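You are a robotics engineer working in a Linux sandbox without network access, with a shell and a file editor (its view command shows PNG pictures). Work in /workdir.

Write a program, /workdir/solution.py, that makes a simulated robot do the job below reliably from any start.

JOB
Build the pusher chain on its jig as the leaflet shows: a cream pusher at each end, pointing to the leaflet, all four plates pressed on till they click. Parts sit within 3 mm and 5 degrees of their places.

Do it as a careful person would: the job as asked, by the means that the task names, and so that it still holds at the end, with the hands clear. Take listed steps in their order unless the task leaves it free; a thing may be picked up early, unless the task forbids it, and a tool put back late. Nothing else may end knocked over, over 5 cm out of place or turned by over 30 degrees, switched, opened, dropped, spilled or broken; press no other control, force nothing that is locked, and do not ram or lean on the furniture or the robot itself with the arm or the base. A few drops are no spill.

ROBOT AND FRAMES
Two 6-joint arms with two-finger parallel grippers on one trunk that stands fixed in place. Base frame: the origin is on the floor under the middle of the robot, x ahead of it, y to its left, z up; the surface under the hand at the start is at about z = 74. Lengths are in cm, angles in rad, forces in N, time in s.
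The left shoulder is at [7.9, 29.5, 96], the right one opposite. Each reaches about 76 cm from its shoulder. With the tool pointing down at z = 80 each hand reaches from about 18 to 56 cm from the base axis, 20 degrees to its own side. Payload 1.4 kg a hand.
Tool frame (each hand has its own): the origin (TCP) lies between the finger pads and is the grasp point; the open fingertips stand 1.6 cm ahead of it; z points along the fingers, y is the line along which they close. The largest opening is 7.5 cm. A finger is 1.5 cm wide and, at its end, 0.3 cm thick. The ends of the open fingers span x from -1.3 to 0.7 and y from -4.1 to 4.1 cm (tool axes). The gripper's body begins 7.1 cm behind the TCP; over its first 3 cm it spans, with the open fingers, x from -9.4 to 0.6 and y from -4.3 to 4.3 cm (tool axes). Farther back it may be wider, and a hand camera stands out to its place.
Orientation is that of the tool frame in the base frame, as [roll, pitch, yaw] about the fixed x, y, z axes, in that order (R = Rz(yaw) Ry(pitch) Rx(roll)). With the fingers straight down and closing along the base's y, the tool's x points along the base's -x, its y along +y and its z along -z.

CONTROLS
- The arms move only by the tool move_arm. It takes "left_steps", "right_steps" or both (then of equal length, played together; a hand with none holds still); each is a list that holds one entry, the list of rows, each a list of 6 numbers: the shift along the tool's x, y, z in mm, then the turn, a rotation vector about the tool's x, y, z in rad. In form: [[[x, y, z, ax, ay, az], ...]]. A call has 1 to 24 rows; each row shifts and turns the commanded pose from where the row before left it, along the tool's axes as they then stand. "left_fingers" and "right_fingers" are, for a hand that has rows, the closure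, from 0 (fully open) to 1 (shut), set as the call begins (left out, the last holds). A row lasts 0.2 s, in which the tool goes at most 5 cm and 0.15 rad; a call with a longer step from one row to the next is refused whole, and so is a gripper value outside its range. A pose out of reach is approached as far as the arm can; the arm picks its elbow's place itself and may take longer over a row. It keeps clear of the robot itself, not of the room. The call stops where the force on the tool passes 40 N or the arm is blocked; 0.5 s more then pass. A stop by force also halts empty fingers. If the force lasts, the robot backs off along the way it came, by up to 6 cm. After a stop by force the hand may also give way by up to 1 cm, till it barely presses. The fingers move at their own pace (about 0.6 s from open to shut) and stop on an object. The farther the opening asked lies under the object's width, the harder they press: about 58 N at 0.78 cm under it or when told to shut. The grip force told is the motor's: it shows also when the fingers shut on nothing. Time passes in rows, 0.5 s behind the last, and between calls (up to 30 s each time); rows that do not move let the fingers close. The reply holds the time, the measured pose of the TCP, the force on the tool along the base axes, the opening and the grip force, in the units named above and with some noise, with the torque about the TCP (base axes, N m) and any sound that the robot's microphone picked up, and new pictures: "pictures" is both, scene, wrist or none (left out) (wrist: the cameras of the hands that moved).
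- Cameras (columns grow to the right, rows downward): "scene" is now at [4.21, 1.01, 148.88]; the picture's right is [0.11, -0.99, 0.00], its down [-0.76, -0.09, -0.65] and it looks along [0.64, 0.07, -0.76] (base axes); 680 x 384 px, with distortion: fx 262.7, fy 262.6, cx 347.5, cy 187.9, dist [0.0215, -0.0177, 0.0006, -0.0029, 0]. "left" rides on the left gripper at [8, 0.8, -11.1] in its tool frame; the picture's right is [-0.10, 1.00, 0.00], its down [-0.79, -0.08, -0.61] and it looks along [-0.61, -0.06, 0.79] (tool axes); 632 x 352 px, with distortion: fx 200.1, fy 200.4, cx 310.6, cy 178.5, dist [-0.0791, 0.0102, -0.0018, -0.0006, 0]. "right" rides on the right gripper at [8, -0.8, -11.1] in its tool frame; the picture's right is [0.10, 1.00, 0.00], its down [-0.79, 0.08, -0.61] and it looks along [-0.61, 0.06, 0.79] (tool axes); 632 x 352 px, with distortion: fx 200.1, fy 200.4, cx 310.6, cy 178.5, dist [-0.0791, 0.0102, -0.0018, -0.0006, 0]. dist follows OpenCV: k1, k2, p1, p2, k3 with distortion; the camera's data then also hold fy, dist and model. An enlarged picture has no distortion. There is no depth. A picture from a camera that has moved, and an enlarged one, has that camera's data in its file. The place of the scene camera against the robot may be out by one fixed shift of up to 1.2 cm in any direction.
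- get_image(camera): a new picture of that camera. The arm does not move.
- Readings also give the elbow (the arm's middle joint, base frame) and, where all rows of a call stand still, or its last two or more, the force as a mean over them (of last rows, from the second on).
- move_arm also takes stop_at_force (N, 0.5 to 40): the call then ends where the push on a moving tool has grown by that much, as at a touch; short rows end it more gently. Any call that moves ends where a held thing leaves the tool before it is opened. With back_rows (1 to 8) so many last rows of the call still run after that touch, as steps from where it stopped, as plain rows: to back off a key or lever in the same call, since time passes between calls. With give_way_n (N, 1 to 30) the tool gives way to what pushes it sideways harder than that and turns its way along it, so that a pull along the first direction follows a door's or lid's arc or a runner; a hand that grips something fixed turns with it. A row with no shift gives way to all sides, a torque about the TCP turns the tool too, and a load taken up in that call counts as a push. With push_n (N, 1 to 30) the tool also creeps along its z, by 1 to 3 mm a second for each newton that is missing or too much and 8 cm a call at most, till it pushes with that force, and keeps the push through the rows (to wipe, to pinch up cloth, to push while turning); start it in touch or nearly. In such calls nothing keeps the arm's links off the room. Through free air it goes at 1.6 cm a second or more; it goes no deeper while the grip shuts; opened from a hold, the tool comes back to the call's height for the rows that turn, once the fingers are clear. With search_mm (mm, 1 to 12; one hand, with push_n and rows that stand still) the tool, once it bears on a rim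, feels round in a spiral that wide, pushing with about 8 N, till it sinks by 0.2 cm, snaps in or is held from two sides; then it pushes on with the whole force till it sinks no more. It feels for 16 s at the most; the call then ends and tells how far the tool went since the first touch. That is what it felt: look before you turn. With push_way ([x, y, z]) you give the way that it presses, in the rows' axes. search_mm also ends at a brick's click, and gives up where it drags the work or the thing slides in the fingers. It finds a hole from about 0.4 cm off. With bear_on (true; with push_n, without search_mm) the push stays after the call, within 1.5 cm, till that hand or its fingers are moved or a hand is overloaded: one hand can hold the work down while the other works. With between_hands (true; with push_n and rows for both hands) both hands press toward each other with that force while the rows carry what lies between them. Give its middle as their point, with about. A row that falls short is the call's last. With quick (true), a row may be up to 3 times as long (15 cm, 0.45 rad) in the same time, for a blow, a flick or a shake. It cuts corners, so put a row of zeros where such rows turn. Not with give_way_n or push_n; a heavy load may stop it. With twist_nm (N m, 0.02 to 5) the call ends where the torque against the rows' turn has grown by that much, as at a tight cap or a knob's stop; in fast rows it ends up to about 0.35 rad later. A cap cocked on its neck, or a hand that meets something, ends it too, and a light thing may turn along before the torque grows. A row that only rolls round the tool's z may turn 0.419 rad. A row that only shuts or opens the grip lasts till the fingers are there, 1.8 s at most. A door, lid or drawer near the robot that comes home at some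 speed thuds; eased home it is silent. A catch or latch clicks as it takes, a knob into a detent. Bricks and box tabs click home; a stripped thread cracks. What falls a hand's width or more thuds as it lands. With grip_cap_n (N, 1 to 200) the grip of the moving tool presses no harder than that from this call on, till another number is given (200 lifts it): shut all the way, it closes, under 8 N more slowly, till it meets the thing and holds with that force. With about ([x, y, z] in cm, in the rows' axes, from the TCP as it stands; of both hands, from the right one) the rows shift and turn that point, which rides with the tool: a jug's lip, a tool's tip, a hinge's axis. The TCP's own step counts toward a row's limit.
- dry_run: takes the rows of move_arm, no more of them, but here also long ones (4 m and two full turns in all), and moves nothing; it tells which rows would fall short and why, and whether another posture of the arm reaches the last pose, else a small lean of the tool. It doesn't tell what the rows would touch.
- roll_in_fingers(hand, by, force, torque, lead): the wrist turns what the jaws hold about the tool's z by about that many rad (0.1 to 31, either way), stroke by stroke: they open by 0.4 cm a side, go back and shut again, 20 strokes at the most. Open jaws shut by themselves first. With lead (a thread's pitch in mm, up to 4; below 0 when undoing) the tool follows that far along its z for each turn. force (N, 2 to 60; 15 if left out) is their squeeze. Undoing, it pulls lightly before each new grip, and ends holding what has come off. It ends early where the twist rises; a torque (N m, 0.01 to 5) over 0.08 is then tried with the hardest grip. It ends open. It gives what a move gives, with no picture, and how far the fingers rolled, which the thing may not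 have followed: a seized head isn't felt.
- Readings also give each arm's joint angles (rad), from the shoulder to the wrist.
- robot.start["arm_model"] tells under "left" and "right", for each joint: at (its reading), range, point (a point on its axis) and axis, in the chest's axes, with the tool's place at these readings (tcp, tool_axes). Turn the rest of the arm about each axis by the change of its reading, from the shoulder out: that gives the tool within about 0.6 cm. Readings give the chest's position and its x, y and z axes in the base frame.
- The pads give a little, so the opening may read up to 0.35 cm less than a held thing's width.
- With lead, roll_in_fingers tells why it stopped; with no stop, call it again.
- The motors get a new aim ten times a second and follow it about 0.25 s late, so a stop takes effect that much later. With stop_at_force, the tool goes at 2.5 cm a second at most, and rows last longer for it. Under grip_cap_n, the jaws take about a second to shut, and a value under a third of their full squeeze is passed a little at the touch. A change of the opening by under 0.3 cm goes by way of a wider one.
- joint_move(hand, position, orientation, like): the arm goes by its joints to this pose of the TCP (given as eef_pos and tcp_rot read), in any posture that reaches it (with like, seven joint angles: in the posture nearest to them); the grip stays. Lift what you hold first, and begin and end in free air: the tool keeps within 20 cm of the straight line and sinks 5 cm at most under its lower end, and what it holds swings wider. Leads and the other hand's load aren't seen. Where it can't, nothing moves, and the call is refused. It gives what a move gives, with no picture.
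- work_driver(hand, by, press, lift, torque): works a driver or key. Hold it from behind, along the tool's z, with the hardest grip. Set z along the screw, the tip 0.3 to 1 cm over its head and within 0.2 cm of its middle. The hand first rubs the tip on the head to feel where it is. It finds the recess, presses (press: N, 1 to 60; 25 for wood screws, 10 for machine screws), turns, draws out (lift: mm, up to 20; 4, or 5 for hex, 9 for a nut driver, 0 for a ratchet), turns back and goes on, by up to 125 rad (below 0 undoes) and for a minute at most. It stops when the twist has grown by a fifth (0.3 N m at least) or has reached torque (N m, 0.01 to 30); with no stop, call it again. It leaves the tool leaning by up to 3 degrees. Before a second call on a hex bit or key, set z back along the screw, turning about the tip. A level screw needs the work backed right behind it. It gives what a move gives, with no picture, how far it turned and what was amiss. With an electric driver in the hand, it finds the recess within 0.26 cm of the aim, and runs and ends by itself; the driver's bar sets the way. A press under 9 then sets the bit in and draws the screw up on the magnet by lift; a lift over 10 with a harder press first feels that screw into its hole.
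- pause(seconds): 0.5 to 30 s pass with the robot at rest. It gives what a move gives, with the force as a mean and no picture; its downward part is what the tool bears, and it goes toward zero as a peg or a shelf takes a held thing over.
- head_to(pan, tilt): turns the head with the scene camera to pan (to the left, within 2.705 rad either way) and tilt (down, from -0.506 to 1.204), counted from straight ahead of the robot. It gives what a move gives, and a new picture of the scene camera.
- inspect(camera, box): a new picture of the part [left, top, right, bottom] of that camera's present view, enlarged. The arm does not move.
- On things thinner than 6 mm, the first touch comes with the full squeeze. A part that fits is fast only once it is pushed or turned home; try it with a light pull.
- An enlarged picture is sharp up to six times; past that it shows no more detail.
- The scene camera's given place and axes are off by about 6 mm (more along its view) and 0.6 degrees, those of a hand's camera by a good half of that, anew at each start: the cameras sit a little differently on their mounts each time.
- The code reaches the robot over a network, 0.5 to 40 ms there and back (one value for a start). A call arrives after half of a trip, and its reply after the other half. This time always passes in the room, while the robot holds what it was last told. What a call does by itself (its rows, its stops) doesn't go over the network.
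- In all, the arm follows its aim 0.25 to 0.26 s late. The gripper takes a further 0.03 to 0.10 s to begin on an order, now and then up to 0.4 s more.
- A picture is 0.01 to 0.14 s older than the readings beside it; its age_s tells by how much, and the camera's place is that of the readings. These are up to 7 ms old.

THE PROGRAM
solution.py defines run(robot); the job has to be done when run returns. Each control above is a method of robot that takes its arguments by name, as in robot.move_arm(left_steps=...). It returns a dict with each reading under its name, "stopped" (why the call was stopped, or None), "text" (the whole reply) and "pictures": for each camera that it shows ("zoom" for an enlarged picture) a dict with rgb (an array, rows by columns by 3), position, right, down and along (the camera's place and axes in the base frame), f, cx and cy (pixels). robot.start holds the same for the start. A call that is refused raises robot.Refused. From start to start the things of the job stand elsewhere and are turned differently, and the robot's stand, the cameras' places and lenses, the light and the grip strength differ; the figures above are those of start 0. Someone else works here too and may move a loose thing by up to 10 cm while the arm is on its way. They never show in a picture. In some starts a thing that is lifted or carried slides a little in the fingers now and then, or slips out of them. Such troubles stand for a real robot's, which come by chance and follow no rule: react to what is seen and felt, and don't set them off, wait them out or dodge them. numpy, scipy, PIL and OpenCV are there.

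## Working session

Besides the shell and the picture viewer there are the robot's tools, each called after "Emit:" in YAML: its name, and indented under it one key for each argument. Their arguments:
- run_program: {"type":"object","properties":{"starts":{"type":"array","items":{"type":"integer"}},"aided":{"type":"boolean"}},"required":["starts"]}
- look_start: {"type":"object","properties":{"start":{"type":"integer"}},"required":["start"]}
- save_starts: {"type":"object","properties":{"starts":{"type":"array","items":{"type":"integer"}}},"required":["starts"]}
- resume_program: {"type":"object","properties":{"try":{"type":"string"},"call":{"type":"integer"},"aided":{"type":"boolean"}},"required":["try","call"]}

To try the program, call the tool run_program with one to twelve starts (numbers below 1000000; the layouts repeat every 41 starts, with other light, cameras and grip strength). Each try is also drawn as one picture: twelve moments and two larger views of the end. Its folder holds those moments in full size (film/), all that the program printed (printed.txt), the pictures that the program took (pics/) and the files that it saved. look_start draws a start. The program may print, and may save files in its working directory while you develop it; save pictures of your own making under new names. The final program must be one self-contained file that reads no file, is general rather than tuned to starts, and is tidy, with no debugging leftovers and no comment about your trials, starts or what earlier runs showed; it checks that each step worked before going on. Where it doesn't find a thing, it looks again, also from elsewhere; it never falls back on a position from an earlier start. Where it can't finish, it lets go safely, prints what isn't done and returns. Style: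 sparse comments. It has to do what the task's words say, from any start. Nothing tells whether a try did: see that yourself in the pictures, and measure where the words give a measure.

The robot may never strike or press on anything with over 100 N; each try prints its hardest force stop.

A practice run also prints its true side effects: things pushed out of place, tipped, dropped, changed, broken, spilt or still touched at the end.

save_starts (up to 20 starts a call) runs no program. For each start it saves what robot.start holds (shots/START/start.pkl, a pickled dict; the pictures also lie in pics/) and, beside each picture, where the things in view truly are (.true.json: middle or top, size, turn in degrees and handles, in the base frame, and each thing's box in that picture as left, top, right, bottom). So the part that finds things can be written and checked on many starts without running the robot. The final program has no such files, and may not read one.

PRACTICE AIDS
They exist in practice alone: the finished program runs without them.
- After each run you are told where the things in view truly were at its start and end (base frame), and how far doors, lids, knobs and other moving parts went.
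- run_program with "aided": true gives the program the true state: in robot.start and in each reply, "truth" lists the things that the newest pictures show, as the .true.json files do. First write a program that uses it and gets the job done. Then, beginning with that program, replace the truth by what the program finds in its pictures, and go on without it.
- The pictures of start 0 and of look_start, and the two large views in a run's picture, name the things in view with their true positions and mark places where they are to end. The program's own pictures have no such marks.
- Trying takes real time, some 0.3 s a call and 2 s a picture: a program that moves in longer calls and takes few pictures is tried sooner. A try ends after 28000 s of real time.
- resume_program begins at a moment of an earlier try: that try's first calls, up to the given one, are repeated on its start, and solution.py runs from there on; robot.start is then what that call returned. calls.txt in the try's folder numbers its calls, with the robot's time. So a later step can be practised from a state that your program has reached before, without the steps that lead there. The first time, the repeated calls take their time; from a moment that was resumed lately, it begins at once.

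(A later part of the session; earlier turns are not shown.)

```bash
cd /workdir && cat src/h_arm.py src/i_grasp.py src/j_scene.py
```

```text
# ---------------------------------------------------------------- driving an arm

OPEN = 7.5
DEAD_BAND = np.array([0.0052, 0.011, 0.003, 0.002, 0.003, 0.003])


class Setback(Exception):
    """A step did not work out."""


class Arm:
    """One arm. T is where its tool truly is, goal where it should be; the command leads the goal by lead."""

    def __init__(self, robot, side):
        self.robot, self.side, self.cal = robot, side, Calibration(side)
        self.frame = View(robot.start["pictures"][side])
        self.q, self.play, self.drag, self.lead = np.zeros((4, 6))
        self.note(robot.start)
        self.play, self.aim = np.zeros(6), self.q
        self.goal, self.parked = self.T, False

    @property
    def T(self):
        return self.cal.hand(self.q, self.play)

    def note(self, reply):
        angles = Rotation.from_euler("xyz", reply[self.side + "_tcp_rot"]).as_matrix()
        q = joints_for(self.side, pose(reply[self.side + "_eef_pos"], angles))
        self.play = np.clip(self.play + (q - self.q) / np.maximum(BACKLASH, 1e-3), -1, 1)
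        self.q, self.gap, self.text = q, reply[self.side + "_finger_gap"], reply["text"]
        self.force = np.array(reply.get(self.side + "_mean force", reply[self.side + "_wrist_force"]))
        self.reply = reply  #DBG

    def send(self, aims, still=0, opening=None):
        """Plays the commanded joint angles as rows; a stop raises Setback."""
        rows, before, last = [], self.q - BACKLASH * self.play, self.aim
        for aim in aims:
            step = inv(forward(self.side, last)) @ forward(self.side, aim)
            pieces = int(max(np.linalg.norm(step[:3, 3]) / 4.0, np.linalg.norm(rotvec(step[:3, :3])) / 0.12)) + 1
            poses = [forward(self.side, q) for q in np.linspace(last, aim, pieces + 1)]
            for A, B in zip(poses, poses[1:]):
                step = inv(A) @ B
                rows.append([*map(float, step[:3, 3] * 10), *map(float, rotvec(step[:3, :3]))])
            last = aim
        rows += [[0.0] * 6] * still
        fingers = {} if opening is None else {self.side + "_fingers": float(np.clip(1 - opening / OPEN, 0, 1))}
        self.parked, self.heard = False, ""
        for i in range(0, len(rows), 24):
            reply = self.robot.move_arm(**{self.side + "_steps": [rows[i:i + 24]]}, **fingers)
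            self.note(reply)
            self.heard += reply["text"]
            if reply["stopped"] or "out of reach" in reply["text"] or "would meet" in reply["text"]:
                self.aim, self.goal, self.lead, self.drag = self.q, self.T, np.zeros(6), np.zeros(6)
                print("STOP", reply["stopped"], self.q, [l[-110:] for l in reply["text"].splitlines() if "reach" in l])  #DBG
                raise Setback(f"the {self.side} arm fell short: {reply['stopped'] or 'out of reach'}")
        went = self.q - BACKLASH * self.play - before
        self.drag = np.where(np.abs(went) > 0.006, np.sign(went), self.drag + (last - self.aim - went) / DEAD_BAND).clip(-1, 1)
        self.aim = last

    def follow(self, path, still=0, opening=None):
        """Moves along joint angles, taking up the dead band of each joint that turns back."""
        aims, last, drag = [], self.aim, self.drag
        for q in path:
            step = q + self.lead - last
            way = np.sign(step) * (np.abs(step) > 0.0012)
            self.lead = self.lead + way * np.maximum(0.7 - way * drag, 0) * DEAD_BAND
            drag = (drag + (q + self.lead - last) / DEAD_BAND).clip(-1, 1)
            last = q + self.lead
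            aims.append(last)
        self.send(aims, still, opening)

    def glide(self, goal, pace=1.5, still=0, opening=None):
        """A straight line to the goal, at so many cm a row."""
        start, twist = self.goal, twist_between(self.goal, goal)
        n = int(max(np.linalg.norm(twist[:3]) / pace, np.linalg.norm(twist[3:]) / 0.08)) + 1
        path = [self.cal.joints(moved(start, twist * (k + 1) / n)) for k in range(n)]
        if leeway(np.array(path)).min() < -0.01:
            raise Setback(f"the {self.side} arm cannot reach that")
        self.goal = goal
        self.follow(path, still, opening)

    def servo(self, across=0.05, height=0.15, turn=0.6 * DEG, tries=8):
        """Works the tool toward its goal; a height of None leaves the height alone."""
        for _ in range(tries):
            miss = twist_between(self.T, self.goal)
            if height is None:
                miss[2] = 0
            over = np.r_[[np.linalg.norm(miss[:2]) > across] * 2, abs(miss[2]) > (height or 1), np.abs(miss[3:]) > turn]
            if not over.any():
                break
            step = (miss * np.where(over, 0.75, 0.25)).clip(-1, 1)
            self.lead = self.lead + self.cal.joints(moved(self.goal, step)) - self.cal.joints(self.goal)
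            self.follow([self.cal.joints(self.goal)])
        print("   servo", _, twist_between(self.T, self.goal) * [10, 10, 10, 57, 57, 57])  #DBG

    def trim(self, point, across, tries=20):
        """Brings a point that rides on the tool right over its goal, by the wrist's finer steps alone."""
        trace = []  #DBG
        for _ in range(tries):
            miss = twist_between(self.T, self.goal, apply(self.T, point))[[0, 1, 5]]
            trace.append((miss * [10, 10, 57]).round(1).tolist())  #DBG
            if np.abs(miss[:2]).max() < across and abs(miss[2]) < across / 3:
                break
            X, points, axes = chain(self.side, self.q)
            slopes = np.c_[np.cross(axes, apply(X, point) - points)[:, :2], axes[:, 2]][3:].T
            step = np.linalg.solve(slopes, miss).clip(-0.012, 0.012)
            matters = np.abs(step) * np.linalg.norm(slopes * [[1], [1], [3]], axis=0) > 0.6 * across
            self.lead = self.lead + np.r_[0, 0, 0, 0.7 * step * matters]
            self.follow([self.cal.joints(self.goal)])
        print("   trim", _, trace)  #DBG

    def fingers(self, opening):
        self.send([], 4, opening)

    def route(self, goal, terrain, load):
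        """Joint angles from here to the goal, no higher over the terrain than is needed."""
        start = self.goal
        ends = self.cal.joints(start), self.cal.joints(goal)
        n = int(max(distance(start, goal) / 2.0, np.abs(ends[1] - ends[0]).max() / 0.06)) + 2
        poses = np.array([self.cal.hand(q) for q in np.linspace(*ends, n + 1)])
        poses[:, 2, 3] = np.linspace(start[2, 3], goal[2, 3], n + 1)
        lift = np.maximum(terrain.depth(poses, np.r_[finger_points(round(self.gap, 1)), load], 1.5) + 1.3,
                          terrain.depth(poses, BULK, 2.0) + 1.5).clip(0)
        apart = np.abs(np.arange(n + 1) - np.arange(n + 1)[:, None])
        lift = (lift - np.maximum(apart - 1, 0) * 0.8).max(1)
        lifted = [raised(X, h) for X, h in zip(poses, lift)]
        rise = [raised(start, h) for h in np.arange(1.5, lift[0], 1.5)]
        fall = [raised(goal, h) for h in np.arange(0, lift[-1], 1.5)][::-1]
        return np.array([self.cal.joints(X) for X in rise + lifted + fall]).clip(LOWEST + 0.02, HIGHEST - 0.02)

    def travel(self, goal, terrain, load=np.zeros((0, 3)), opening=None):
        path = self.route(goal, terrain, load)
        self.goal, self.lead = goal, self.drag * DEAD_BAND
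        self.follow(path, 1, opening)
        if np.abs(self.aim - self.q).max() > 0.045:
            self.aim = self.q + self.drag * DEAD_BAND
            self.lead = self.aim - self.cal.joints(goal)

    def camera(self, values=None):
        return self.cal.hand(self.q, self.play, values) @ self.cal.lens(values)

    def look(self, point=None, half=None):
        """A picture: the whole view, or so many cm to either side of a point."""
        if point is None:
            picture = self.robot.get_image(camera=self.side)["pictures"][self.side]
        else:
            self.frame.X = self.camera()
            wide = min(half * self.frame.scale(point) / self.frame.size[0], 0.5) * self.frame.size
            middle = self.frame.project(point)[0].clip(wide, self.frame.size - wide)
            box = [int(v) for v in (*(middle - wide), *(middle + wide))]
            picture = self.robot.inspect(camera=self.side, box=box)["pictures"]["zoom"]
        view = View(picture, self.camera())
        view.blockers = [(gripper(round(self.gap, 1)), inv(self.cal.lens()))]
        return view


# ---------------------------------------------------------------- choosing grasps

PITCHES = np.arange(-45, 31, 7.5) * DEG
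SLACK = 1.0
MIDDLE = {PIN: (0, 0, 0.8), INNER: (0, 0, 0.9), PLAIN: (0, 0, 0.15), PUSHER: (0, 1.1, 0.4)}


def hold(point, closing, pitch, depth):
    """The tool's pose whose pads are centred on the point, with the fingertips' lowest corner at the depth."""
    R = tool(closing, pitch)
    levels = np.linspace(TIP, -2, 73)
    edges = [np.c_[x, 0 * levels, levels] @ R.T for x in (finger_section(levels, 0)[2], 0 * levels + TIP_FRONT)]
    lowest = min(e[0, 2] for e in edges)
    tip = np.linspace(edges[0][0], edges[1][0], 25)
    sides = [np.r_[tip[::way], e] if e[0, 2] > lowest + 1e-6 else e for e, way in zip(edges, (-1, 1))]
    middle = np.mean([[np.interp(lowest + point[2] - depth, s[:, 2], s[:, i]) for i in (0, 1)] for s in sides], 0)
    return pose([point[0] - middle[0], point[1] - middle[1], depth - lowest], R)


class Grasps:
    """Tool poses G in a part's frame, each with the width it holds and its risk."""

    def __init__(self, G, width, risk):
        self.G, self.width, self.risk = np.array(G), np.array(width), np.array(risk)

    def __getitem__(self, chosen):
        return Grasps(self.G[chosen], self.width[chosen], self.risk[chosen])


@functools.cache
def grasps_of(kind):
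    along, across = 90 * DEG, 0.0
    ways = {
        PIN: [((0, 0, 1.3), along, 0.65, 4.38, 0)]
        + [((x, 0, 1.3), a * DEG, 0.65, 0.78, 0.9) for x in (-HALF, HALF) for a in range(0, 180, 20)],
        INNER: [((0, 0, 1.4), across, 0.45, 1.8, 0), ((0, 0, 1.4), along, 0.55, 5.4, 0.4)],
        PLAIN: [((x, 0, max(d, -0.05) + 0.17), closing, d, width, risk + 0.3 * abs(x) + extra)
                for x, closing, width, risk in ((0, across, 1.8, 0), (-1, across, 1.8, 0), (1, across, 1.8, 0), (0, along, 5.4, 0.8))
                for d, extra in ((-0.15, 0), (0, 0.15), (0.1, 1.5))],
        PUSHER: [((0, y, 0.9), along, 0.48, 1.2, 0.2 * abs(y - 1.9)) for y in (0.6, 1.9, 3.2, 4.5)],
    }[kind]
    found = []
    for (point, closing, depth, width, risk), pitch, turn in itertools.product(ways, PITCHES, (0, np.pi)):
        G = hold(point, closing + turn, pitch, depth)
        if SHAPES[kind].gap(apply(G, finger_points(width + SLACK))).min() > 0.12:
            lean = (pitch / (30 * DEG)) ** 2 * (0.7 if pitch < 0 else 0.3) * (1.7 if kind == PLAIN else 1)
            found.append((G, width, risk + lean))
    return Grasps(*zip(*found))


def reach_cost(arm, poses):
    """Rises as the poses, or those 5 cm above them, come near the arm's limits or its own shoulder."""
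    above = poses.copy()
    above[..., 2, 3] += 5
    q = np.stack([arm.cal.rough_joints(poses), arm.cal.rough_joints(above)])
    room = np.minimum(leeway(q), (q[..., 2] - 0.58) * 0.6).min(0)
    lens = (poses @ (10.4, 0, -12.5, 1))[..., :2]
    column = np.linalg.norm(lens - shoulder(arm.side)[:2], axis=-1)
    cost = 0.8 * (1 - room / 0.25).clip(0) ** 2 + 0.25 * (15 - column).clip(0) + 2 * (q[0, ..., 2] - 2.45).clip(0)
    return np.where((room > 0.05) & (column > 9.5), cost, np.inf)


def room_cost(terrain, poses, widths):
    """Rises as the open fingers come near anything; infinite where the hand does not fit."""
    cost = np.where(terrain.depth(poses, BULK, 1.0) > -0.7, np.inf, 0.0)
    for width in np.unique(widths):
        these = np.flatnonzero((widths == width) & np.isfinite(cost))
        shut = terrain.depth(poses[these], finger_points(width), 0.1)
        depths = [terrain.depth(poses[these], finger_points(width + SLACK), grow) for grow in (0.1, 0.3, 0.5)]
        cost[these] += np.where((shut > 0.09) | (depths[0] > 0.22), np.inf, 0)
        cost[these] += 6 * (depths[0] - 0.07).clip(0) + 1.2 * (depths[1] > 0.2) + 0.3 * (depths[2] > 0.2)
    return cost


def grasp_costs(arm, grasps, X, terrain):
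    poses = X @ grasps.G
    cost = reach_cost(arm, poses)
    able = np.flatnonzero(np.isfinite(cost))
    cost[able] += room_cost(terrain, poses[able], grasps.width[able])
    return cost


def backward(T):
    """The way out of a grasp: as near to straight up as the pads allow."""
    return unit(UP - T[:3, 1] * T[2, 1])


# ---------------------------------------------------------------- the bench as the scene camera sees it

SWEEP_HEIGHT = TABLE + 0.5
LEAST_SCORE = {PUSHER: 0.6, INNER: 0.4, PIN: 0.45, PLAIN: 0.55}
MIDRIFF = [(x, y, PLATE) for x in (-1, -0.5, 0, 0.5, 1) for y in (-0.45, 0, 0.45)]
FACES = {PIN: np.array(MIDRIFF), PLAIN: np.array(MIDRIFF), INNER: np.add(MIDRIFF, (0, 0, INNER_TOP - PLATE)),
         PUSHER: np.array([(x, y, BAR_TOP) for x in (-0.25, 0.25) for y in (1, 1.4, 3, 3.7, 4.4, 5.1, 5.8)])}


class Part:
    def __init__(self, kind, X, cov, score=0.0):
        self.kind, self.shape, self.X, self.cov, self.score = kind, SHAPES[kind], X, cov, score
        self.seat, self.twin, self.held, self.failures = None, None, False, 0

    @property
    def middle(self):
        return apply(self.X, MIDDLE[self.kind])

    def overlaps(self, other):
        """Whether the two would fill much the same room."""
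        points = apply(inv(other.X) @ self.X, surface_points(self.kind))
        above = np.clip(points[:, 2], 0.05, 0.25)
        return (other.shape.gap(np.c_[points[:, :2], above]) < 0.45).mean() > 0.55


def things(parts):
    return [(p.shape, p.X) for p in parts]


def rough_jig(view):
    box, cell = (15, 85, -50, 50), 0.4
    stances = [pose(R=rz(yaw * DEG)) for yaw in range(-120, -59, 3)]
    guesses = sweep(view, direction_maps(view, box, TABLE, cell), box, TABLE, cell, FIXTURE, stances, 3)
    return max((fit(FIXTURE, X, [view], spread(0.8, 0.8, 0.8, 2)) for _, X in guesses), key=lambda f: f.score)


def table_maps(view, jig):
    """Where the table top is, and the heights of the table with the leaflet that leans on it."""
    step = 5
    x, y = np.meshgrid(*(CORNER[i] + np.arange(0, CELLS[i], step) * CELL for i in (0, 1)), indexing="ij")
    points = np.stack([x, y, np.full(x.shape, TABLE)], -1)
    colour = view.sample(view.project(points.reshape(-1, 3)).reshape(*x.shape, 2))
    hue = colour / (colour.sum(2, keepdims=True) + 1)
    across, behind, _ = np.moveaxis(apply(inv(jig), points), -1, 0)
    usual = np.median(hue[(np.abs(across) > 24) & (np.abs(across) < 40) & (np.abs(behind + 7) < 10)], axis=0)
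    foreign = np.linalg.norm(hue - usual, axis=2) > 0.55 * np.linalg.norm(usual - 1 / 3)
    foreign &= ~((np.abs(across - 1.8) < 20) & (behind > RACK[2] - 1) & (behind < 8.5))
    large = cv2.morphologyEx(foreign.astype(np.uint8), cv2.MORPH_OPEN, np.ones((9, 15)))
    run = (large * (behind > 4) * (np.abs(across) < 48)).cumsum(0) * step * CELL
    heights = cv2.dilate(TABLE + np.where(run > 0, 2.5 + 1.9 * run, 0).clip(max=28), np.ones((1, 5)))
    return (np.kron(a, np.ones((step, step))) for a in (1.0 - large, heights))


def rest(kind, X, eye, terrain):
    """Slides a pose along the line of sight until the part lies on the terrain."""
    ray = (eye - X[:3, 3]) / (eye[2] - X[2, 3])
    heights = np.arange(-0.7, 5, 0.1)
    poses = np.array([shifted(X, ray * h) for h in heights])
    return poses[np.argmax(terrain.depth(poses, surface_points(kind), -0.2) < 0.05)]


def face_share(view, kind, X, others=()):
    """How much of a part's top face has one even colour of the right kind."""
    points = apply(X, FACES[kind])
    points = points[view.shows(points, [(SHAPES[kind], raised(X, -0.1)), *others])]
    if len(points) < 3:
        return 0.5
    colour = view.sample(view.project(points)[None])[0]
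    light = colour.sum(1) + 1
    hue = colour / light[:, None]
    right = hue[:, 2] > 0.45 if kind == INNER else np.linalg.norm(hue - 1 / 3, axis=1) < 0.085
    return (right & (np.abs(np.log(light / np.median(light))) < 0.25)).mean()


def mirrored(X, eye):
    """The other lean of a plate that looks the same from the eye."""
    top = apply(X, (0, 0, PLATE))
    ray = unit(eye - top)
    R = (np.eye(3) - 2 * np.outer(ray, ray)) @ X[:3, :3] * (1, 1, -1)
    return pose(top - R[:, 2] * PLATE, R)


def hanging(kind, X, terrain):
    """The gap under the higher half of a leaning part."""
    points = apply(X, surface_points(kind))
    upper = points[(points - apply(X, MIDDLE[kind]))[:, :2] @ X[:2, 2] <= 0]
    return max((upper[:, 2] - terrain.under(upper, 0.3)).min(), 0)


def candidates(view, maps, box, kind, terrain, table, others):
    """Places in the box where a part of this kind fits the picture."""
    eye, flat, tried = view.X[:3, 3], kind in (PLAIN, PUSHER), 0
    for worth, X in sweep(view, maps, box, SWEEP_HEIGHT, 0.2, SHAPES[kind], stances_of(kind), 60):
        if worth < 0.27 or tried > 6 or not table[tuple(Terrain.cells(X[:3, 3]))] or face_share(view, kind, X) < 0.45:
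            continue
        tried += 1
        found = fit(SHAPES[kind], rest(kind, X, eye, terrain), [view], spread(0.25, 0.3, 7 if flat else 1.5, 4), others)
        if found.share > 0.5 and unit(eye - found.X[:3, 3]) @ found.X[:3, 2] > 0.25:
            score = found.score * min(face_share(view, kind, found.X, others) + 0.3, 1) * min(found.share + 0.2, 1)
            part = Part(kind, rest(kind, found.X, eye, terrain), spread(0.6, 0.4, 7 if flat else 2, 4), score)
            if kind == PLAIN and tilt_of(mirrored(found.X, eye)) < 65 * DEG:
                part.twin = rest(kind, mirrored(found.X, eye), eye, terrain)
            yield part


def recognise(tiles, terrain, table, jig, known, ghosts=()):
    """Adds the best matches in the (view, box) tiles to the known parts, until the set is whole."""
    parts = list(known)
    maps = [direction_maps(view, box, SWEEP_HEIGHT, 0.2) for view, box in tiles]
    for kind, count in COUNT.items():
        if sum(p.kind == kind for p in parts) == count:
            continue
        others = [(FIXTURE, jig)] + things(p for p in parts if p.kind == PUSHER and kind in (INNER, PIN))
        found = [p for (view, box), m in zip(tiles, maps) for p in candidates(view, m, box, kind, terrain, table, others)]
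        for part in sorted(found, key=lambda p: -p.score):
            room = not any(part.overlaps(p) for p in parts + [g for g in ghosts if g.kind == kind])
            if room and part.score > LEAST_SCORE[kind] and sum(p.kind == kind for p in parts) < count:
                parts.append(part)
        print("  ", kind, np.round([p.score for p in parts if p.kind == kind], 2), "next", round(max([p.score for p in found if not any(p.overlaps(q) for q in parts)], default=0), 2), end="")  #DBG
    print()  #DBG
    for part in parts:
        if part.twin is not None and part not in known:
            under = Terrain(terrain.heights, things(p for p in parts if p is not part))
            if hanging(PLAIN, part.X, under) > hanging(PLAIN, part.twin, under) + 0.2:
                part.X, part.twin = part.twin, part.X
    return parts
```

```bash
cd /workdir && cat src/k_bench.py src/l_plan.py src/m_work.py
```

```text
# ---------------------------------------------------------------- what is known of the bench

SEEN_TILT = 0.56 * DEG


class Bench:
    """The jig, the table and the parts. The jig is the anchor: both arms are calibrated against it."""

    def __init__(self, robot):
        self.robot, self.parts, self.ghosts, self.rise = robot, [], [], 0.0
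        self.arms = [Arm(robot, side) for side in SIDES]
        self.ground = Terrain(np.full(CELLS, TABLE))

    def terrain(self, without=None):
        return Terrain(self.ground.heights, things(p for p in self.parts if p is not without))

    def others(self, without=None):
        return [(FIXTURE, self.jig)] + things(p for p in self.parts if p is not without)

    def park(self, but=None):
        for arm in self.arms:
            if arm is not but and not arm.parked:
                s = -SIDES[arm.side]
                arm.travel(pose([13.5, 50 * s, 96], tool(70 * DEG * s, -15 * DEG)), self.terrain())
                arm.parked = True

    def scene(self, box=None):
        """The scene camera's whole view, or its view of a box on the table."""
        if box is None:
            picture = self.robot.get_image(camera="scene")["pictures"]["scene"]
        else:
            uv = self.whole.project([(x, y, TABLE + 1) for x in box[:2] for y in box[2:]]).clip(0, self.whole.size)
            picture = self.robot.inspect(camera="scene", box=[int(v) for v in (*uv.min(0), *uv.max(0))])["pictures"]["zoom"]
        view = View(picture)
        view.X = raised(view.X, self.rise)
        return view

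    def find_jig(self):
        self.park()
        for pan, tilt in ((0, 1.05), (0, 0.9), (0.3, 1.0), (-0.3, 1.0)):
            self.whole = View(self.robot.head_to(pan=pan, tilt=tilt)["pictures"]["scene"])
            rough = rough_jig(self.whole)
            x, y = rough.X[:2, 3]
            found = best_fit(3, 0.7, FIXTURE, rough.X, [self.scene((x - 21, x + 9, y - 23, y + 19))], spread(0.4, 0.6, 0.6, 0.6))
            if found.score > 0.5:
                self.jig, self.rise = pose([*found.X[:2, 3], TABLE], rz(yaw_of(found.X))), TABLE - found.X[2, 3]
                self.whole.X = raised(self.whole.X, self.rise)
                table, heights = table_maps(self.whole, self.jig)
                self.table, self.ground = Terrain(table), Terrain(heights, [(FIXTURE, self.jig)])
                self.ground.stamp(TRUNK, np.eye(4))
                return
        raise Setback("the jig is nowhere to be seen")

    def survey(self):
        """Finds all loose parts anew with the scene camera."""
        self.park()
        x, y = self.jig[:2, 3]
        boxes = [(x + a, x + b, y + c, y + d) for a, b in ((-27, -4), (-11, 12)) for c, d in ((-30, 2), (-6, 26))]
        boxes += [(x + a, x + b, y + c, y + d) for a, b in ((-27, 2), (-5, 26)) for c, d in ((-61, -23), (19, 57))]
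        boxes += [(x + 5, x + 26, y - 30, y + 26)]
        tiles = [(self.scene(box), box) for box in boxes]
        seated = [p for p in self.parts if p.seat]
        self.parts = recognise(tiles, self.ground, self.table.heights, self.jig, seated, self.ghosts)
        for part in self.parts[len(seated):]:
            part.cov = part.cov + spread(0.012 * distance(part.X, self.jig), 0, 0, 0)
        report_parts(self)  #DBG

    def stations(self, arm, targets, count):
        """Poses from which the hand's camera sees the targets, each as unlike the others as can be."""
        terrain, s, poses = self.terrain(), -SIDES[arm.side], []
        for target in targets[RNG.integers(len(targets), size=1500)]:
            R = tool(s * RNG.uniform(-110, 110) * DEG, RNG.uniform(-30, 20) * DEG, RNG.uniform(-10, 10) * DEG)
            sight = R @ arm.cal.mount[:3, 2] + RNG.uniform(-0.25, 0.25, 3)
            height = RNG.uniform(10, 15) + (R @ arm.cal.mount[:3, 3])[2]
            poses.append(pose(target + sight * height / min(sight[2], -0.5) - R @ arm.cal.mount[:3, 3], R))
        poses = np.array(poses)
        poses = poses[(reach_cost(arm, poses) < 0.6) & (poses[:, 0, 3] > 27) & (terrain.depth(poses, np.r_[BULK, finger_points(OPEN)], 3.0) < -4)]
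        if not len(poses):
            return poses
        q = arm.cal.rough_joints(poses) * (2, 2, 2, 2, 2, 1)
        chosen = [np.argmin(np.linalg.norm(q - q.mean(0), axis=1))]
        while len(chosen) < count:
            chosen.append(np.argmax(np.linalg.norm(q[:, None] - q[chosen], axis=2).min(1)))
        return poses[chosen]

    def calibrate(self, arm):
        self.park(but=arm)
        terrain, s = self.terrain(), -SIDES[arm.side]
        for opening, y in ((2.2, 32), (OPEN, 32), (2.2, 40)):
            arm.travel(pose([self.jig[0, 3] - 15, y * s, 90], tool(0)), terrain, opening=opening)
            view = arm.look(apply(arm.T, (0, 0, -0.5)), 4 + opening / 2.5)
            view.X, view.blockers = arm.cal.lens(), []
            arm.cal.learn(own_fingers(round(arm.gap, 2)), np.eye(4), view, arm.cal.lens, UP * TIP, spread(0.02, 0.04, 0.6, 0.6), 0.55)
        seen, learnt = moved(self.jig, np.r_[0, 0, 0, 0, SEEN_TILT, 0]), 0
        for station in self.stations(arm, apply(self.jig, [(-8 * s, -3, 1), (0, -3, 1)]), 14):
            try:
                arm.travel(station, terrain)
            except Setback:
                continue
            learnt += arm.cal.learn(FIXTURE, seen, arm.look(), arm.camera, seen[:3, 3], VIEW_NOISE, 0.4, things(self.parts))
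            arm.goal = arm.T
            if learnt == 8:
                break
        if learnt < 4:
            raise Setback(f"the {arm.side} hand's camera does not make out the jig")

    def locate(self, arm, part):
        """Refines a loose part's pose with the hand's camera."""
        view = arm.look(part.middle, 7 if part.kind == PUSHER or part.cov[0, 0] > 0.1 else 5.5)
        others = [(shape, raised(X, -0.25)) for shape, X in self.others(part)]
        fits = [best_fit(3, 0.75, part.shape, X, [view], part.cov, others, part.middle, rounds=3)
                for X in (part.X, part.twin) if X is not None]
        found = max(fits, key=lambda f: f.score * min(f.share + 0.5, 1))
        face = face_share(view, part.kind, found.X, others)
        log(f"locate {part.kind} {np.array([f.score for f in fits])} face {face:.2f} share {found.share:.2f} tilt {tilt_of(found.X) / DEG:.1f} z {found.X[2, 3]:.2f} d {twist_between(part.X, found.X) * [10, 10, 10, 57, 57, 57]}", view, [(part.shape, found.X)])  #DBG
        if found.score * min(face + 0.5, 1) < LEAST_SCORE[part.kind] or found.share < 0.25:
            return False
        part.cov = np.linalg.inv(np.linalg.inv(part.cov) + found.info / 25) + spread(0.08, 0.08, 0.3, 0.3)
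        part.X, part.twin = found.X, None
        return True


# ---------------------------------------------------------------- planning a transfer

DETOUR = 1.5


class Move:
    """An arm takes a part by the grasp G and sets it down at the pose X, which is its seat or a free spot."""

    def __init__(self, cost=np.inf, arm=None, G=None, width=None, X=None, final=False):
        self.cost, self.arm, self.G, self.width, self.X, self.final = cost, arm, G, width, X, final


def free_spots(bench, kind, terrain, count):
    """Level places for a part on the table or the rack, with the cost of lying near the table's edge."""
    n = 8000
    poses = np.tile(bench.jig, (n, 1, 1))
    poses[:, :3, :3] = Rotation.from_rotvec(np.outer(RNG.integers(24, size=n) * 15 * DEG, UP)).as_matrix()
    poses[:, :2, 3] += np.c_[RNG.uniform(-24, 6, n), RNG.normal(0, 25, n)]
    points = surface_points(kind)[::2] @ poses[:, :3, :3].swapaxes(1, 2) + poses[:, None, :3, 3]
    high, low = terrain.under(points, 1.0).max(1), terrain.under(points, -0.5).min(1)
    poses[:, 2, 3] = low
    level = (high - low < 0.03) & (low < TABLE + 0.7) & (bench.table.under(points, -2.0).min(1) > 0)
    chosen = np.flatnonzero(level)[:count]
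    return poses[chosen], 0.6 * (1 - bench.table.under(points[chosen], -5.0).min(1))


def covered(part, terrain):
    points = apply(part.X, surface_points(part.kind))
    return (terrain.under(points, -0.1) > points[:, 2] + 0.5).mean()


def plan(bench, part, seats=(), arms=None):
    """The cheapest next move of a part toward one of the seats; with no seats, to any free spot."""
    grasps, terrain = grasps_of(part.kind), bench.terrain(part)
    doubt = 8 * covered(part, terrain) + part.failures
    take, give, best = {}, {}, Move()
    for arm in bench.arms:
        whim = RNG.random(len(grasps.G)) * min(part.failures, 3)
        take[arm] = grasps.risk + grasp_costs(arm, grasps, part.X, terrain) + doubt + whim
        take[arm] += 0 if arms is None or arm in arms else np.inf
        give[arm] = np.full(len(grasps.G), np.inf)
        for X in seats:
            cost = grasp_costs(arm, grasps, X, terrain) + grasps.risk
            give[arm] = np.minimum(give[arm], cost)
            g = np.argmin(take[arm] + cost)
            if take[arm][g] + cost[g] < best.cost:
                best = Move(take[arm][g] + cost[g], arm, grasps.G[g], grasps.width[g], X, True)
    least = min(t.min() for t in take.values())
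    if best.cost <= least + DETOUR or least == np.inf:
        return best
    spots, edge = free_spots(bench, part.kind, terrain, 400)
    edge += 0.01 * np.linalg.norm(spots[:, :2, 3] - (part.X[:2, 3] + bench.jig[:2, 3]) / 2, axis=1)

    def leg(costs, at, exact):
        """For each spot, the least cost over arms and grasps, and which arm and grasp have it."""
        table = np.full((len(at), len(bench.arms), len(grasps.G)), np.inf)
        for a, arm in enumerate(bench.arms):
            some = np.argsort(costs[arm])[:min(np.isfinite(costs[arm]).sum(), 60)]
            table[:, a, some] = costs[arm][some] + (
                grasp_costs(arm, grasps[some], at[0], terrain) if exact else reach_cost(arm, at[:, None] @ grasps.G[some]))
        table = table.reshape(len(at), -1)
        return table.min(1), table.argmin(1)

    def both(at, exact):
        first, which = leg(take, at, exact)
        second = leg({arm: give[arm] + grasps.risk for arm in give}, at, exact)[0].clip(max=30) if seats else 0
        return first + second + DETOUR, which

    bound = both(spots, False)[0] + edge if len(spots) else []
    for i in np.argsort(bound)[:40]:
        if bound[i] >= best.cost:
            break
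        cost, which = both(spots[i:i + 1], True)
        a, g = divmod(which[0], len(grasps.G))
        if cost[0] + edge[i] < best.cost:
            best = Move(cost[0] + edge[i], bench.arms[a], grasps.G[g], grasps.width[g], spots[i])
    return best


class Seat:
    """A place in the chain, in the jig's frame. A part coming down may first touch at entry and is let go at release."""

    def __init__(self, kind, x, z, entry, release):
        self.kind, self.x, self.z, self.entry, self.release = kind, x, z, entry, release
        self.turns = (0,) if kind == PUSHER else (0, np.pi)

    def pose(self, z=None, turn=0):
        return pose([self.x, 0, self.z if z is None else z], rz(turn))


PIN_SEATS = [Seat(PIN, x, FLOOR, FRAME, FLOOR) for x in POCKETS]
INNER_SEATS = [Seat(INNER, x + PITCH, FLOOR + PLATE, FLOOR + PIN_TOP, FLOOR + PLATE) for x in POCKETS]
PLAIN_SEATS = [Seat(PLAIN, x, FLOOR + SHOULDER, FLOOR + PIN_TOP, FLOOR + 2.42) for x in POCKETS[1:3]]
PUSHER_SEATS = [Seat(PUSHER, x, FLOOR + SHOULDER, FLOOR + PIN_TOP, FLOOR + 2.42) for x in POCKETS[::3]]
STAGES = PIN_SEATS, INNER_SEATS, PLAIN_SEATS, PUSHER_SEATS


def on_jig(bench, part):
    x, y, _ = apply(inv(bench.jig) @ part.X, surface_points(part.kind)).T
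    return ((x > BASE[0] - 0.5) & (x < BASE[1] + 0.5) & (y > BASE[2] + 0.5) & (y < BASE[3])).any()


# ---------------------------------------------------------------- picking and placing

class Lost(Setback):
    """A part is not where it was thought to be."""


class Grip:
    """A part in a hand; H is its pose in the tool's frame."""

    def __init__(self, arm, part, move):
        self.arm, self.part, self.width, self.H = arm, part, move.width, inv(move.G)
        part.held = True
        self.slack = np.diag(np.square([0.25, 0.05, 0.2, 2 * DEG, 5 * DEG, (6 if move.width < 1 else 2) * DEG]))

    @property
    def X(self):
        return self.arm.T @ self.H

    def tool_for(self, X):
        return X @ inv(self.H)

    def measure(self, view):
        if not self.width - 0.5 < self.arm.gap < self.width + 0.25:
            raise Lost(f"the {self.part.kind} is not between the fingers")
        found = best_fit(3, 0.7, self.part.shape, self.X, [view], self.turned_slack(), pivot=self.arm.T[:3, 3], rounds=3)
        log(f"in hand {found.score:.2f} share {found.share:.2f} gap {self.arm.gap} d {twist_between(self.H, inv(self.arm.T) @ found.X, np.zeros(3)) * [10, 10, 10, 57, 57, 57]}", view, [(self.part.shape, found.X)])  #DBG
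        if found.score > 0.55:
            self.H = inv(self.arm.T) @ found.X
        return found.score > 0.55

    def turned_slack(self):
        R = np.kron(np.eye(2), self.arm.T[:3, :3])
        return R @ self.slack @ R.T

    def look(self):
        return self.arm.look(apply(self.X, MIDDLE[self.part.kind]), 7)

    def carry(self, X, terrain):
        self.arm.travel(self.tool_for(X), terrain, apply(self.H, surface_points(self.part.kind)))

    def let_go(self, X):
        arm = self.arm
        arm.fingers(self.width + SLACK)
        self.part.X, self.part.cov = X, spread(0.25, 0.2, 3, 3)
        arm.glide(shifted(self.tool_for(X), backward(arm.goal) * 3.5), 0.7)


def approach(bench, part, seats):
    """Brings a hand over the part, and plans anew until the move suits what the hand's camera sees."""
    move = plan(bench, part, seats)
    for _ in range(3):
        if move.cost == np.inf:
            break
        arm, T = move.arm, part.X @ move.G
        bench.park(but=arm)
        arm.travel(shifted(T, backward(T) * 4.5), bench.terrain(), opening=move.width + SLACK)
        if not bench.locate(arm, part):
            raise Lost(f"a {part.kind} is not where it was seen")
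        for other in bench.parts:
            if other is not part and not other.seat and np.linalg.norm(other.middle - part.middle) < 7.5:
                bench.locate(arm, other)
        before, move = move, plan(bench, part, seats)
        if move.arm is arm and np.allclose(move.G, before.G):
            return move
    if move.cost == np.inf:
        raise Setback(f"no hand can get at a {part.kind}")
    T = part.X @ move.G
    bench.park(but=move.arm)
    move.arm.travel(shifted(T, backward(T) * 4.5), bench.terrain(), opening=move.width + SLACK)
    return move


def pick(bench, part, move):
    arm, back = move.arm, backward(part.X @ move.G)
    arm.glide(shifted(part.X @ move.G, back * 4))
    arm.servo(0.15, 0.4)
    arm.glide(shifted(part.X @ move.G, back * 1.8))
    arm.servo(0.1, 0.3)
    if not bench.locate(arm, part):
        raise Lost(f"a {part.kind} is not where it was seen")
    T = part.X @ move.G
    arm.glide(shifted(T, back * 0.7), 0.5)
    arm.servo(0.08, 0.2)
    touches = bench.terrain(part).depth(T, finger_points(move.width + SLACK), -0.1) > -0.05
    arm.glide(raised(T, -0.2) if touches else T, 0.4)
    arm.servo(0.08, None if touches else 0.08, tries=4)
    arm.fingers(0)
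    log(f"shut gap {arm.gap} for {move.width} touches {touches} miss {twist_between(T, arm.T) * [10, 10, 10, 57, 57, 57]} F {arm.force}")  #DBG
    grip = Grip(arm, part, move)
    arm.glide(shifted(T, back * 2.5), 0.6, 1)
    if not grip.measure(grip.look()):
        raise Lost(f"the {part.kind} does not sit in the fingers as it should")
    return grip


def set_down(bench, grip, X):
    arm = grip.arm
    grip.carry(raised(X, 2.0), bench.terrain(grip.part))
    arm.servo(0.2, 0.4)
    grip.measure(grip.look())
    arm.glide(grip.tool_for(raised(X, 0.5)), 0.5)
    arm.servo(0.15, 0.2)
    arm.glide(grip.tool_for(raised(X, -0.3)), 0.3, 1)
    grip.let_go(X)
    grip.part.held = False


def site_shape(bench):
    shape = Shape(0.15)
    shape.add(FIXTURE, np.eye(4))
    for part in bench.parts:
        if part.seat:
            shape.add(part.shape, part.seat.pose(), thin=3)
    return shape


def sight_jig(bench, view, jig, seat, slack, *others):
    """The jig's pose as this arm sees it near the seat."""
    pivot, shape = apply(jig, (seat.x, 0, FLOOR + 1)), site_shape(bench)
    others = [*others, *things(p for p in bench.parts if not p.seat and not p.held)]
    found = best_fit(3, 0.65, shape, jig, [view], slack, others, pivot)
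    log(f"jig {found.score:.2f} n {found.count} d {twist_between(jig, found.X, pivot) * [10, 10, 10, 57, 57, 57]}", view, [(shape, found.X)], others)  #DBG
    if found.score < 0.4:
        raise Setback("the hand's camera does not make out the jig")
    return found.X


def line_up(bench, grip, seat, turn, jig):
    """Holds the part just over its seat, and returns the jig's pose as the arm sees it there."""
    arm, part = grip.arm, grip.part
    for height, slack in ((2.2, spread(0.25, 0.25, 0.3, 0.4)), (0.6, spread(0.08, 0.08, 0.15, 0.2))):
        arm.glide(grip.tool_for(jig @ seat.pose(seat.entry + height, turn)), 0.6)
        arm.servo(0.15, 0.2)
        view = arm.look(apply(jig, (seat.x, 0, seat.entry)), 10)
        if not grip.measure(view):
            raise Setback(f"the {part.kind} does not sit in the fingers as it should")
        jig = sight_jig(bench, view, jig, seat, slack, (part.shape, grip.X))
    arm.glide(grip.tool_for(jig @ seat.pose(seat.entry + 0.17, turn)), 0.3)
    arm.servo(0.15, 0.12)
    arm.trim(grip.H[:3, 3], 0.018 if seat.kind == PIN else 0.03)
    return jig


def insert(bench, grip, seat, X):
    """Lowers the part into its seat and lets go; returns the jig's pose as the arm sees it."""
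    arm, jig, turn = grip.arm, bench.jig, 0 if (inv(bench.jig) @ X)[0, 0] > 0 else np.pi
    grip.carry(jig @ seat.pose(seat.entry + 2.2, turn), bench.terrain(grip.part))
    for _ in range(4):
        jig = line_up(bench, grip, seat, turn, jig)
        state(grip, jig, seat, turn, "over")  #DBG
        if seat.kind == PIN:
            break
        for push in (0.1, 0.6, 1.3):
            arm.glide(grip.tool_for(jig @ seat.pose(seat.release - push, turn)), 0.4, 1)
            state(grip, jig, seat, turn, f"push {push}")  #DBG
            short = (inv(jig) @ grip.X)[2, 3] - seat.release
            if short < 0.12:
                break
        if short < 0.6 * (seat.entry - seat.release):
            break
    grip.let_go(jig @ seat.pose(seat.release, turn))
    return jig


def examine(bench, arm, part, seat, jig):
    """Looks at a part that should be in its seat; returns its pose relative to the seat, and the jig's pose."""
    view, part.held = arm.look(apply(jig, (seat.x, 0, seat.entry)), 9), False
    jig = sight_jig(bench, view, jig, seat, spread(0.1, 0.1, 0.15, 0.2))
    others = [(site_shape(bench), raised(jig, -0.15))]
    found = best_fit(3, 0.75, part.shape, part.X, [view], spread(0.15, 0.2, 4, 2), others, part.middle, rounds=3)
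    D = inv(jig @ seat.pose()) @ found.X
    D = D @ pose(R=rz(0 if D[0, 0] > 0 else np.pi))
    log(f"examine {found.score:.2f} {D[:3, 3] * 10} rot {rotvec(D[:3, :3]) / DEG}", view, [(part.shape, found.X)], others)  #DBG
    if found.score < 0.45:
        raise Lost(f"the {part.kind} is not where it was let go")
    part.X = found.X
    return D, jig
```

```bash
cd /workdir && for s in 0 1 5; do echo "== start $s"; grep -A12 '^press' runs/015_start$s/log.txt | grep -v servo | cut -c1-200; done
```

```text
== start 0
press closing 90 lean -22
[128] jig 0.56 n 486 d [-0.22  1.57  0.03  0.12  0.15  0.01]
[129] examine 0.90 [ 0.29 -0.21  2.17] rot [ 0.81 -0.1  -0.48]
   depth 0.3 off [0.05 0.52 0.07] F [-0.6  -0.14  3.21] [] []
   depth 1 off [ 0.61  1.53 -0.51] F [-0.6  -0.03  4.76] [] []
   depth 2 off [ 2.17  8.45 -2.13] F [-3.04  2.17  5.36] ['heard: snap'] ['heard']
[130] jig 0.56 n 501 d [-0.49 -0.19  0.77  0.04  0.18  0.14]
[131] examine 0.84 [ 0.18 -0.29  0.74] rot [ 1.15 -0.3  -0.08]
[132] locate plain plate [0.99 0.99] face 1.00 share 1.00 tilt 0.5 z 74.05 d [-1.48 -0.08 -4.72 12.11 29.81 -0.69]
[133] locate pusher plate [0.89] face 1.00 share 0.91 tilt 0.5 z 75.70 d [-2.12 -0.99  0.68  0.61 -0.28  0.11]
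[134] locate plain plate [0.91] face 0.87 share 1.00 tilt 0.2 z 74.06 d [ 0.14  0.07  0.1  -0.04  0.41  0.05]
--
press closing 0 lean 15
[150] jig 0.67 n 203 d [ 0.44 -0.4  -0.25 -0.01  0.05 -0.07]
[151] examine 0.98 [-0.21 -0.17  5.75] rot [ 1.13 -1.46 -0.05]
   depth 0.3 off [-0.39  1.13  2.45] F [-0.82 -0.4   2.1 ] [] []
   depth 1 off [-1.11  1.54  0.97] F [-2.19 -0.89  2.88] ['heard: snap'] ['heard']
[152] jig 0.69 n 323 d [-0.27  0.62  0.14 -0.01  0.01  0.05]
[153] examine 0.93 [-0.94 -0.04  4.75] rot [0.62 2.6  0.14]
[154] locate pusher plate [0.87] face 1.00 share 0.95 tilt 0.1 z 75.71 d [ 1.02  2.06  0.52 -0.29 -0.04  0.18]
== pusher plate -10.8 left w1.2 pitch 15 final True cost 0.4
--
press closing 180 lean 7
[167] jig 0.69 n 212 d [-0.1  -0.54  0.02 -0.09  0.27  0.34]
[168] examine 0.82 [-1.15  1.   -0.  ] rot [-1.65  2.49  0.07]
   depth 0.3 off [-0.06  0.67 -0.74] F [ 1.4  -0.14  2.56] [] []
   depth 1 off [ 0.52  0.9  -1.31] F [-0.86  0.18  4.15] [] []
   depth 2 off [ 0.74  0.46 -3.43] F [-1.02  1.    7.16] ['heard: snap'] ['heard']
[169] jig 0.71 n 201 d [-0.25 -0.82  0.63 -0.09  0.24  0.  ]
[170] examine 0.90 [-0.5   0.19 -1.44] rot [ 0.24  1.26 -0.25]
[171] locate pusher plate [0.77] face 1.00 share 0.96 tilt 4.3 z 75.85 d [-1.97 -0.43  0.76  0.4   0.11 -0.08]
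== pusher plate 10.8 right w1.2 pitch 23 final True cost 0.8
--
press closing 0 lean 7
[180] jig 0.67 n 190 d [ 0.21  0.26 -1.03  0.13  0.2   0.1 ]
[181] examine 0.76 [-0.33 -0.44  2.43] rot [-2.31  1.06 -1.22]
   depth 0.3 off [-0.47  1.96  0.17] F [ 0.53 -0.15  2.45] [] []
   depth 1 off [-0.66  2.56 -0.3 ] F [-0.33 -0.18  3.79] [] []
   depth 2 off [-1.12  2.31 -1.83] F [ 0.05 -0.73  6.41] ['heard: snap'] ['heard']
[182] jig 0.65 n 220 d [ 0.2  -0.53  0.63  0.05  0.19  0.02]
[183] examine 0.87 [-0.25 -0.1  -0.14] rot [ 0.77 -0.3  -0.75]
== start 1
press closing 0 lean 0
[91] jig 0.70 n 213 d [ 0.09  1.17 -0.58  0.06 -0.12 -0.02]
[92] examine 0.97 [-0.18  0.35  1.59] rot [ 0.41 -0.15  0.02]
   depth 0.3 off [0.44 0.64 0.08] F [-1.66  0.37  1.88] [] []
   depth 1 off [ 0.51  0.76 -0.32] F [-1.45  0.46  4.44] [] []
   depth 2 off [ 0.46  0.89 -0.85] F [-0.71 -0.21  7.84] [] []
   depth 3 off [ 0.05  1.09 -1.42] F [-2.3   0.44 10.39] [] []
   depth 4 off [ 0.02  1.19 -2.56] F [-1.75 -0.35 14.6 ] [] []
   depth 5 off [ 0.21  0.89 -2.8 ] F [-4.4   1.05 17.05] [] []
   depth 6 off [ 0.4   0.8  -3.35] F [-4.29  0.23 20.02] [] []
   depth 7 off [ 0.48  1.1  -4.07] F [-5.25  0.02 23.85] [] []
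--
press closing 90 lean -15
[109] jig 0.58 n 438 d [ 0.62 -0.47 -1.25 -0.01  0.    0.02]
[110] examine 0.85 [-0.42  0.38  1.44] rot [1.61 0.78 0.2 ]
   depth 0.3 off [2.09 0.18 1.28] F [-0.03  0.45  0.91] [] []
   depth 1 off [ 2.1   0.27 -1.64] F [ 1.01 -0.35  3.68] ['heard: snap'] ['heard']
[111] jig 0.57 n 434 d [ 0.37 -0.1   0.16 -0.04  0.01  0.  ]
[112] examine 0.78 [-0.18  0.24  0.48] rot [1.81 0.82 0.32]
[113] locate pusher plate [0.79] face 1.00 share 0.84 tilt 20.5 z 75.63 d [-0.36 -0.45  0.26 -0.44  0.77 -0.15]
== pusher plate -10.8 left w1.2 pitch 0 final False cost 1.8
--
press closing 0 lean 0
[126] jig 0.73 n 174 d [ 0.88 -1.31 -1.01 -0.03  0.   -0.01]
[127] examine 0.81 [-0.47  0.07  3.13] rot [-1.89 -1.07  0.11]
   depth 0.3 off [0.15 0.94 1.66] F [-0.74  0.78  2.41] [] []
   depth 1 off [0.26 0.65 0.09] F [ 0.89 -0.37  5.41] ['heard: snap'] ['heard']
[128] jig 0.72 n 235 d [-0.24  0.05 -0.04 -0.06  0.01  0.04]
[129] examine 0.83 [-0.41 -0.05  1.48] rot [-0.23 -0.4   0.19]
SETBACK no hand can get at a pusher plate
   pusher plate [0.89 0.94] next 0.46

  part pusher plate [34.33  8.41 74.62] tilt 1 score 0.94
--
press closing 90 lean -22
[143] jig 0.58 n 325 d [-0.96 -0.31  0.43  0.02  0.   -0.05]
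[144] examine 0.88 [0.29 1.89 0.52] rot [-1.56 -0.35 -0.26]
   depth 0.3 off [ 0.79  0.27 -0.53] F [0.22 0.43 1.46] [] []
   depth 1 off [ 1.17 -0.26 -3.66] F [ 1.1  -0.72  3.05] ['heard: snap'] ['heard']
[145] jig 0.58 n 328 d [-0.1  -0.24 -0.23 -0.01 -0.01 -0.01]
[146] examine 0.82 [ 0.49  1.74 -1.26] rot [-0.18 -0.52 -0.43]
== start 5
press closing 0 lean 0
[111] jig 0.68 n 207 d [-0.49 -0.27 -1.62  0.01  0.06 -0.07]
[112] examine 0.97 [-1.31  0.19  4.59] rot [0.64 0.42 0.58]
   depth 0.3 off [0.4  0.1  2.06] F [-2.18  0.69  3.22] [] []
   depth 1 off [0.31 0.33 0.97] F [-1.2  -0.36  4.24] ['heard: snap'] ['heard']
[113] jig 0.62 n 283 d [ 0.42 -0.56  0.06 -0.04  0.16  0.06]
[114] examine 0.91 [-2.52  0.11  3.6 ] rot [0.7  0.24 0.53]
[115] locate plain plate [0.95] face 1.00 share 1.00 tilt 0.8 z 74.08 d [ 0.01 -0.98  0.66 -0.27  0.55  0.08]
[116] locate plain plate [0.96] face 1.00 share 1.00 tilt 0.6 z 74.11 d [-0.53 -0.66  0.36 -0.35  0.25  0.01]
[117] locate plain plate [0.98] face 1.00 share 1.00 tilt 0.7 z 74.11 d [ 0.85  0.25 -0.05  0.66 -0.    0.07]
== plain plate 3.6 right w1.8 pitch 8 final True cost 0.8
--
press closing 90 lean -15
[126] jig 0.52 n 439 d [ 0.1  -0.57  0.82  0.03  0.22  0.07]
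[127] examine 0.77 [-0.43 -0.04  2.11] rot [ 1.05 -0.31  0.11]
   depth 0.3 off [-0.34  0.14 -0.33] F [-1.56 -1.17  2.51] [] []
   depth 1 off [-0.27  0.09 -1.74] F [-0.57 -0.56  3.26] ['heard: snap'] ['heard']
[128] jig 0.57 n 454 d [ 0.63 -0.62 -0.08 -0.    0.08  0.04]
[129] examine 0.69 [0.36 0.19 0.8 ] rot [ 2.17 -0.02  0.1 ]
[130] locate pusher plate [0.92] face 1.00 share 0.94 tilt 13.9 z 75.35 d [-1.32  0.72  0.6   0.14 -0.14 -0.02]
== pusher plate -10.8 left w1.2 pitch 0 final True cost 0.0
--
press closing 0 lean 0
[139] jig 0.75 n 172 d [-0.23 -0.65 -1.1  -0.07 -0.01 -0.19]
[140] examine 0.86 [-0.39  0.69  2.66] rot [-1.67 -0.59  0.19]
   depth 0.3 off [1.16 3.44 1.49] F [ 0.24 -0.37  2.64] [] []
   depth 1 off [ 1.    3.11 -0.03] F [-0.99 -0.43  5.01] ['heard: snap'] ['heard']
[141] jig 0.71 n 240 d [ 0.03  0.24 -0.03 -0.06  0.01  0.04]
[142] examine 0.82 [-0.52  0.54  1.33] rot [-0.3  -0.39  0.05]
[143] locate pusher plate [0.83] face 1.00 share 0.95 tilt 0.3 z 74.03 d [-0.18 -0.01  0.28 -0.24 -0.1   0.37]
== pusher plate 10.8 left w1.2 pitch 15 final True cost 0.6
--
press closing 90 lean -15
[160] jig 0.56 n 321 d [-0.43 -0.03  0.21  0.04  0.02  0.04]
[161] examine 0.85 [-0.03  0.34  2.26] rot [-0.66  0.74  0.67]
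   depth 0.3 off [ 1.13  0.05 -0.54] F [ 0.74 -0.87  2.42] [] []
   depth 1 off [ 1.33  0.05 -2.  ] F [ 2.29 -1.49  5.06] ['heard: snap'] ['heard']
[162] jig 0.57 n 324 d [-0.18 -0.62  0.42  0.05 -0.02  0.2 ]
[163] examine 0.78 [-0.05  0.69  0.06] rot [-0.14 -0.03 -0.08]
```

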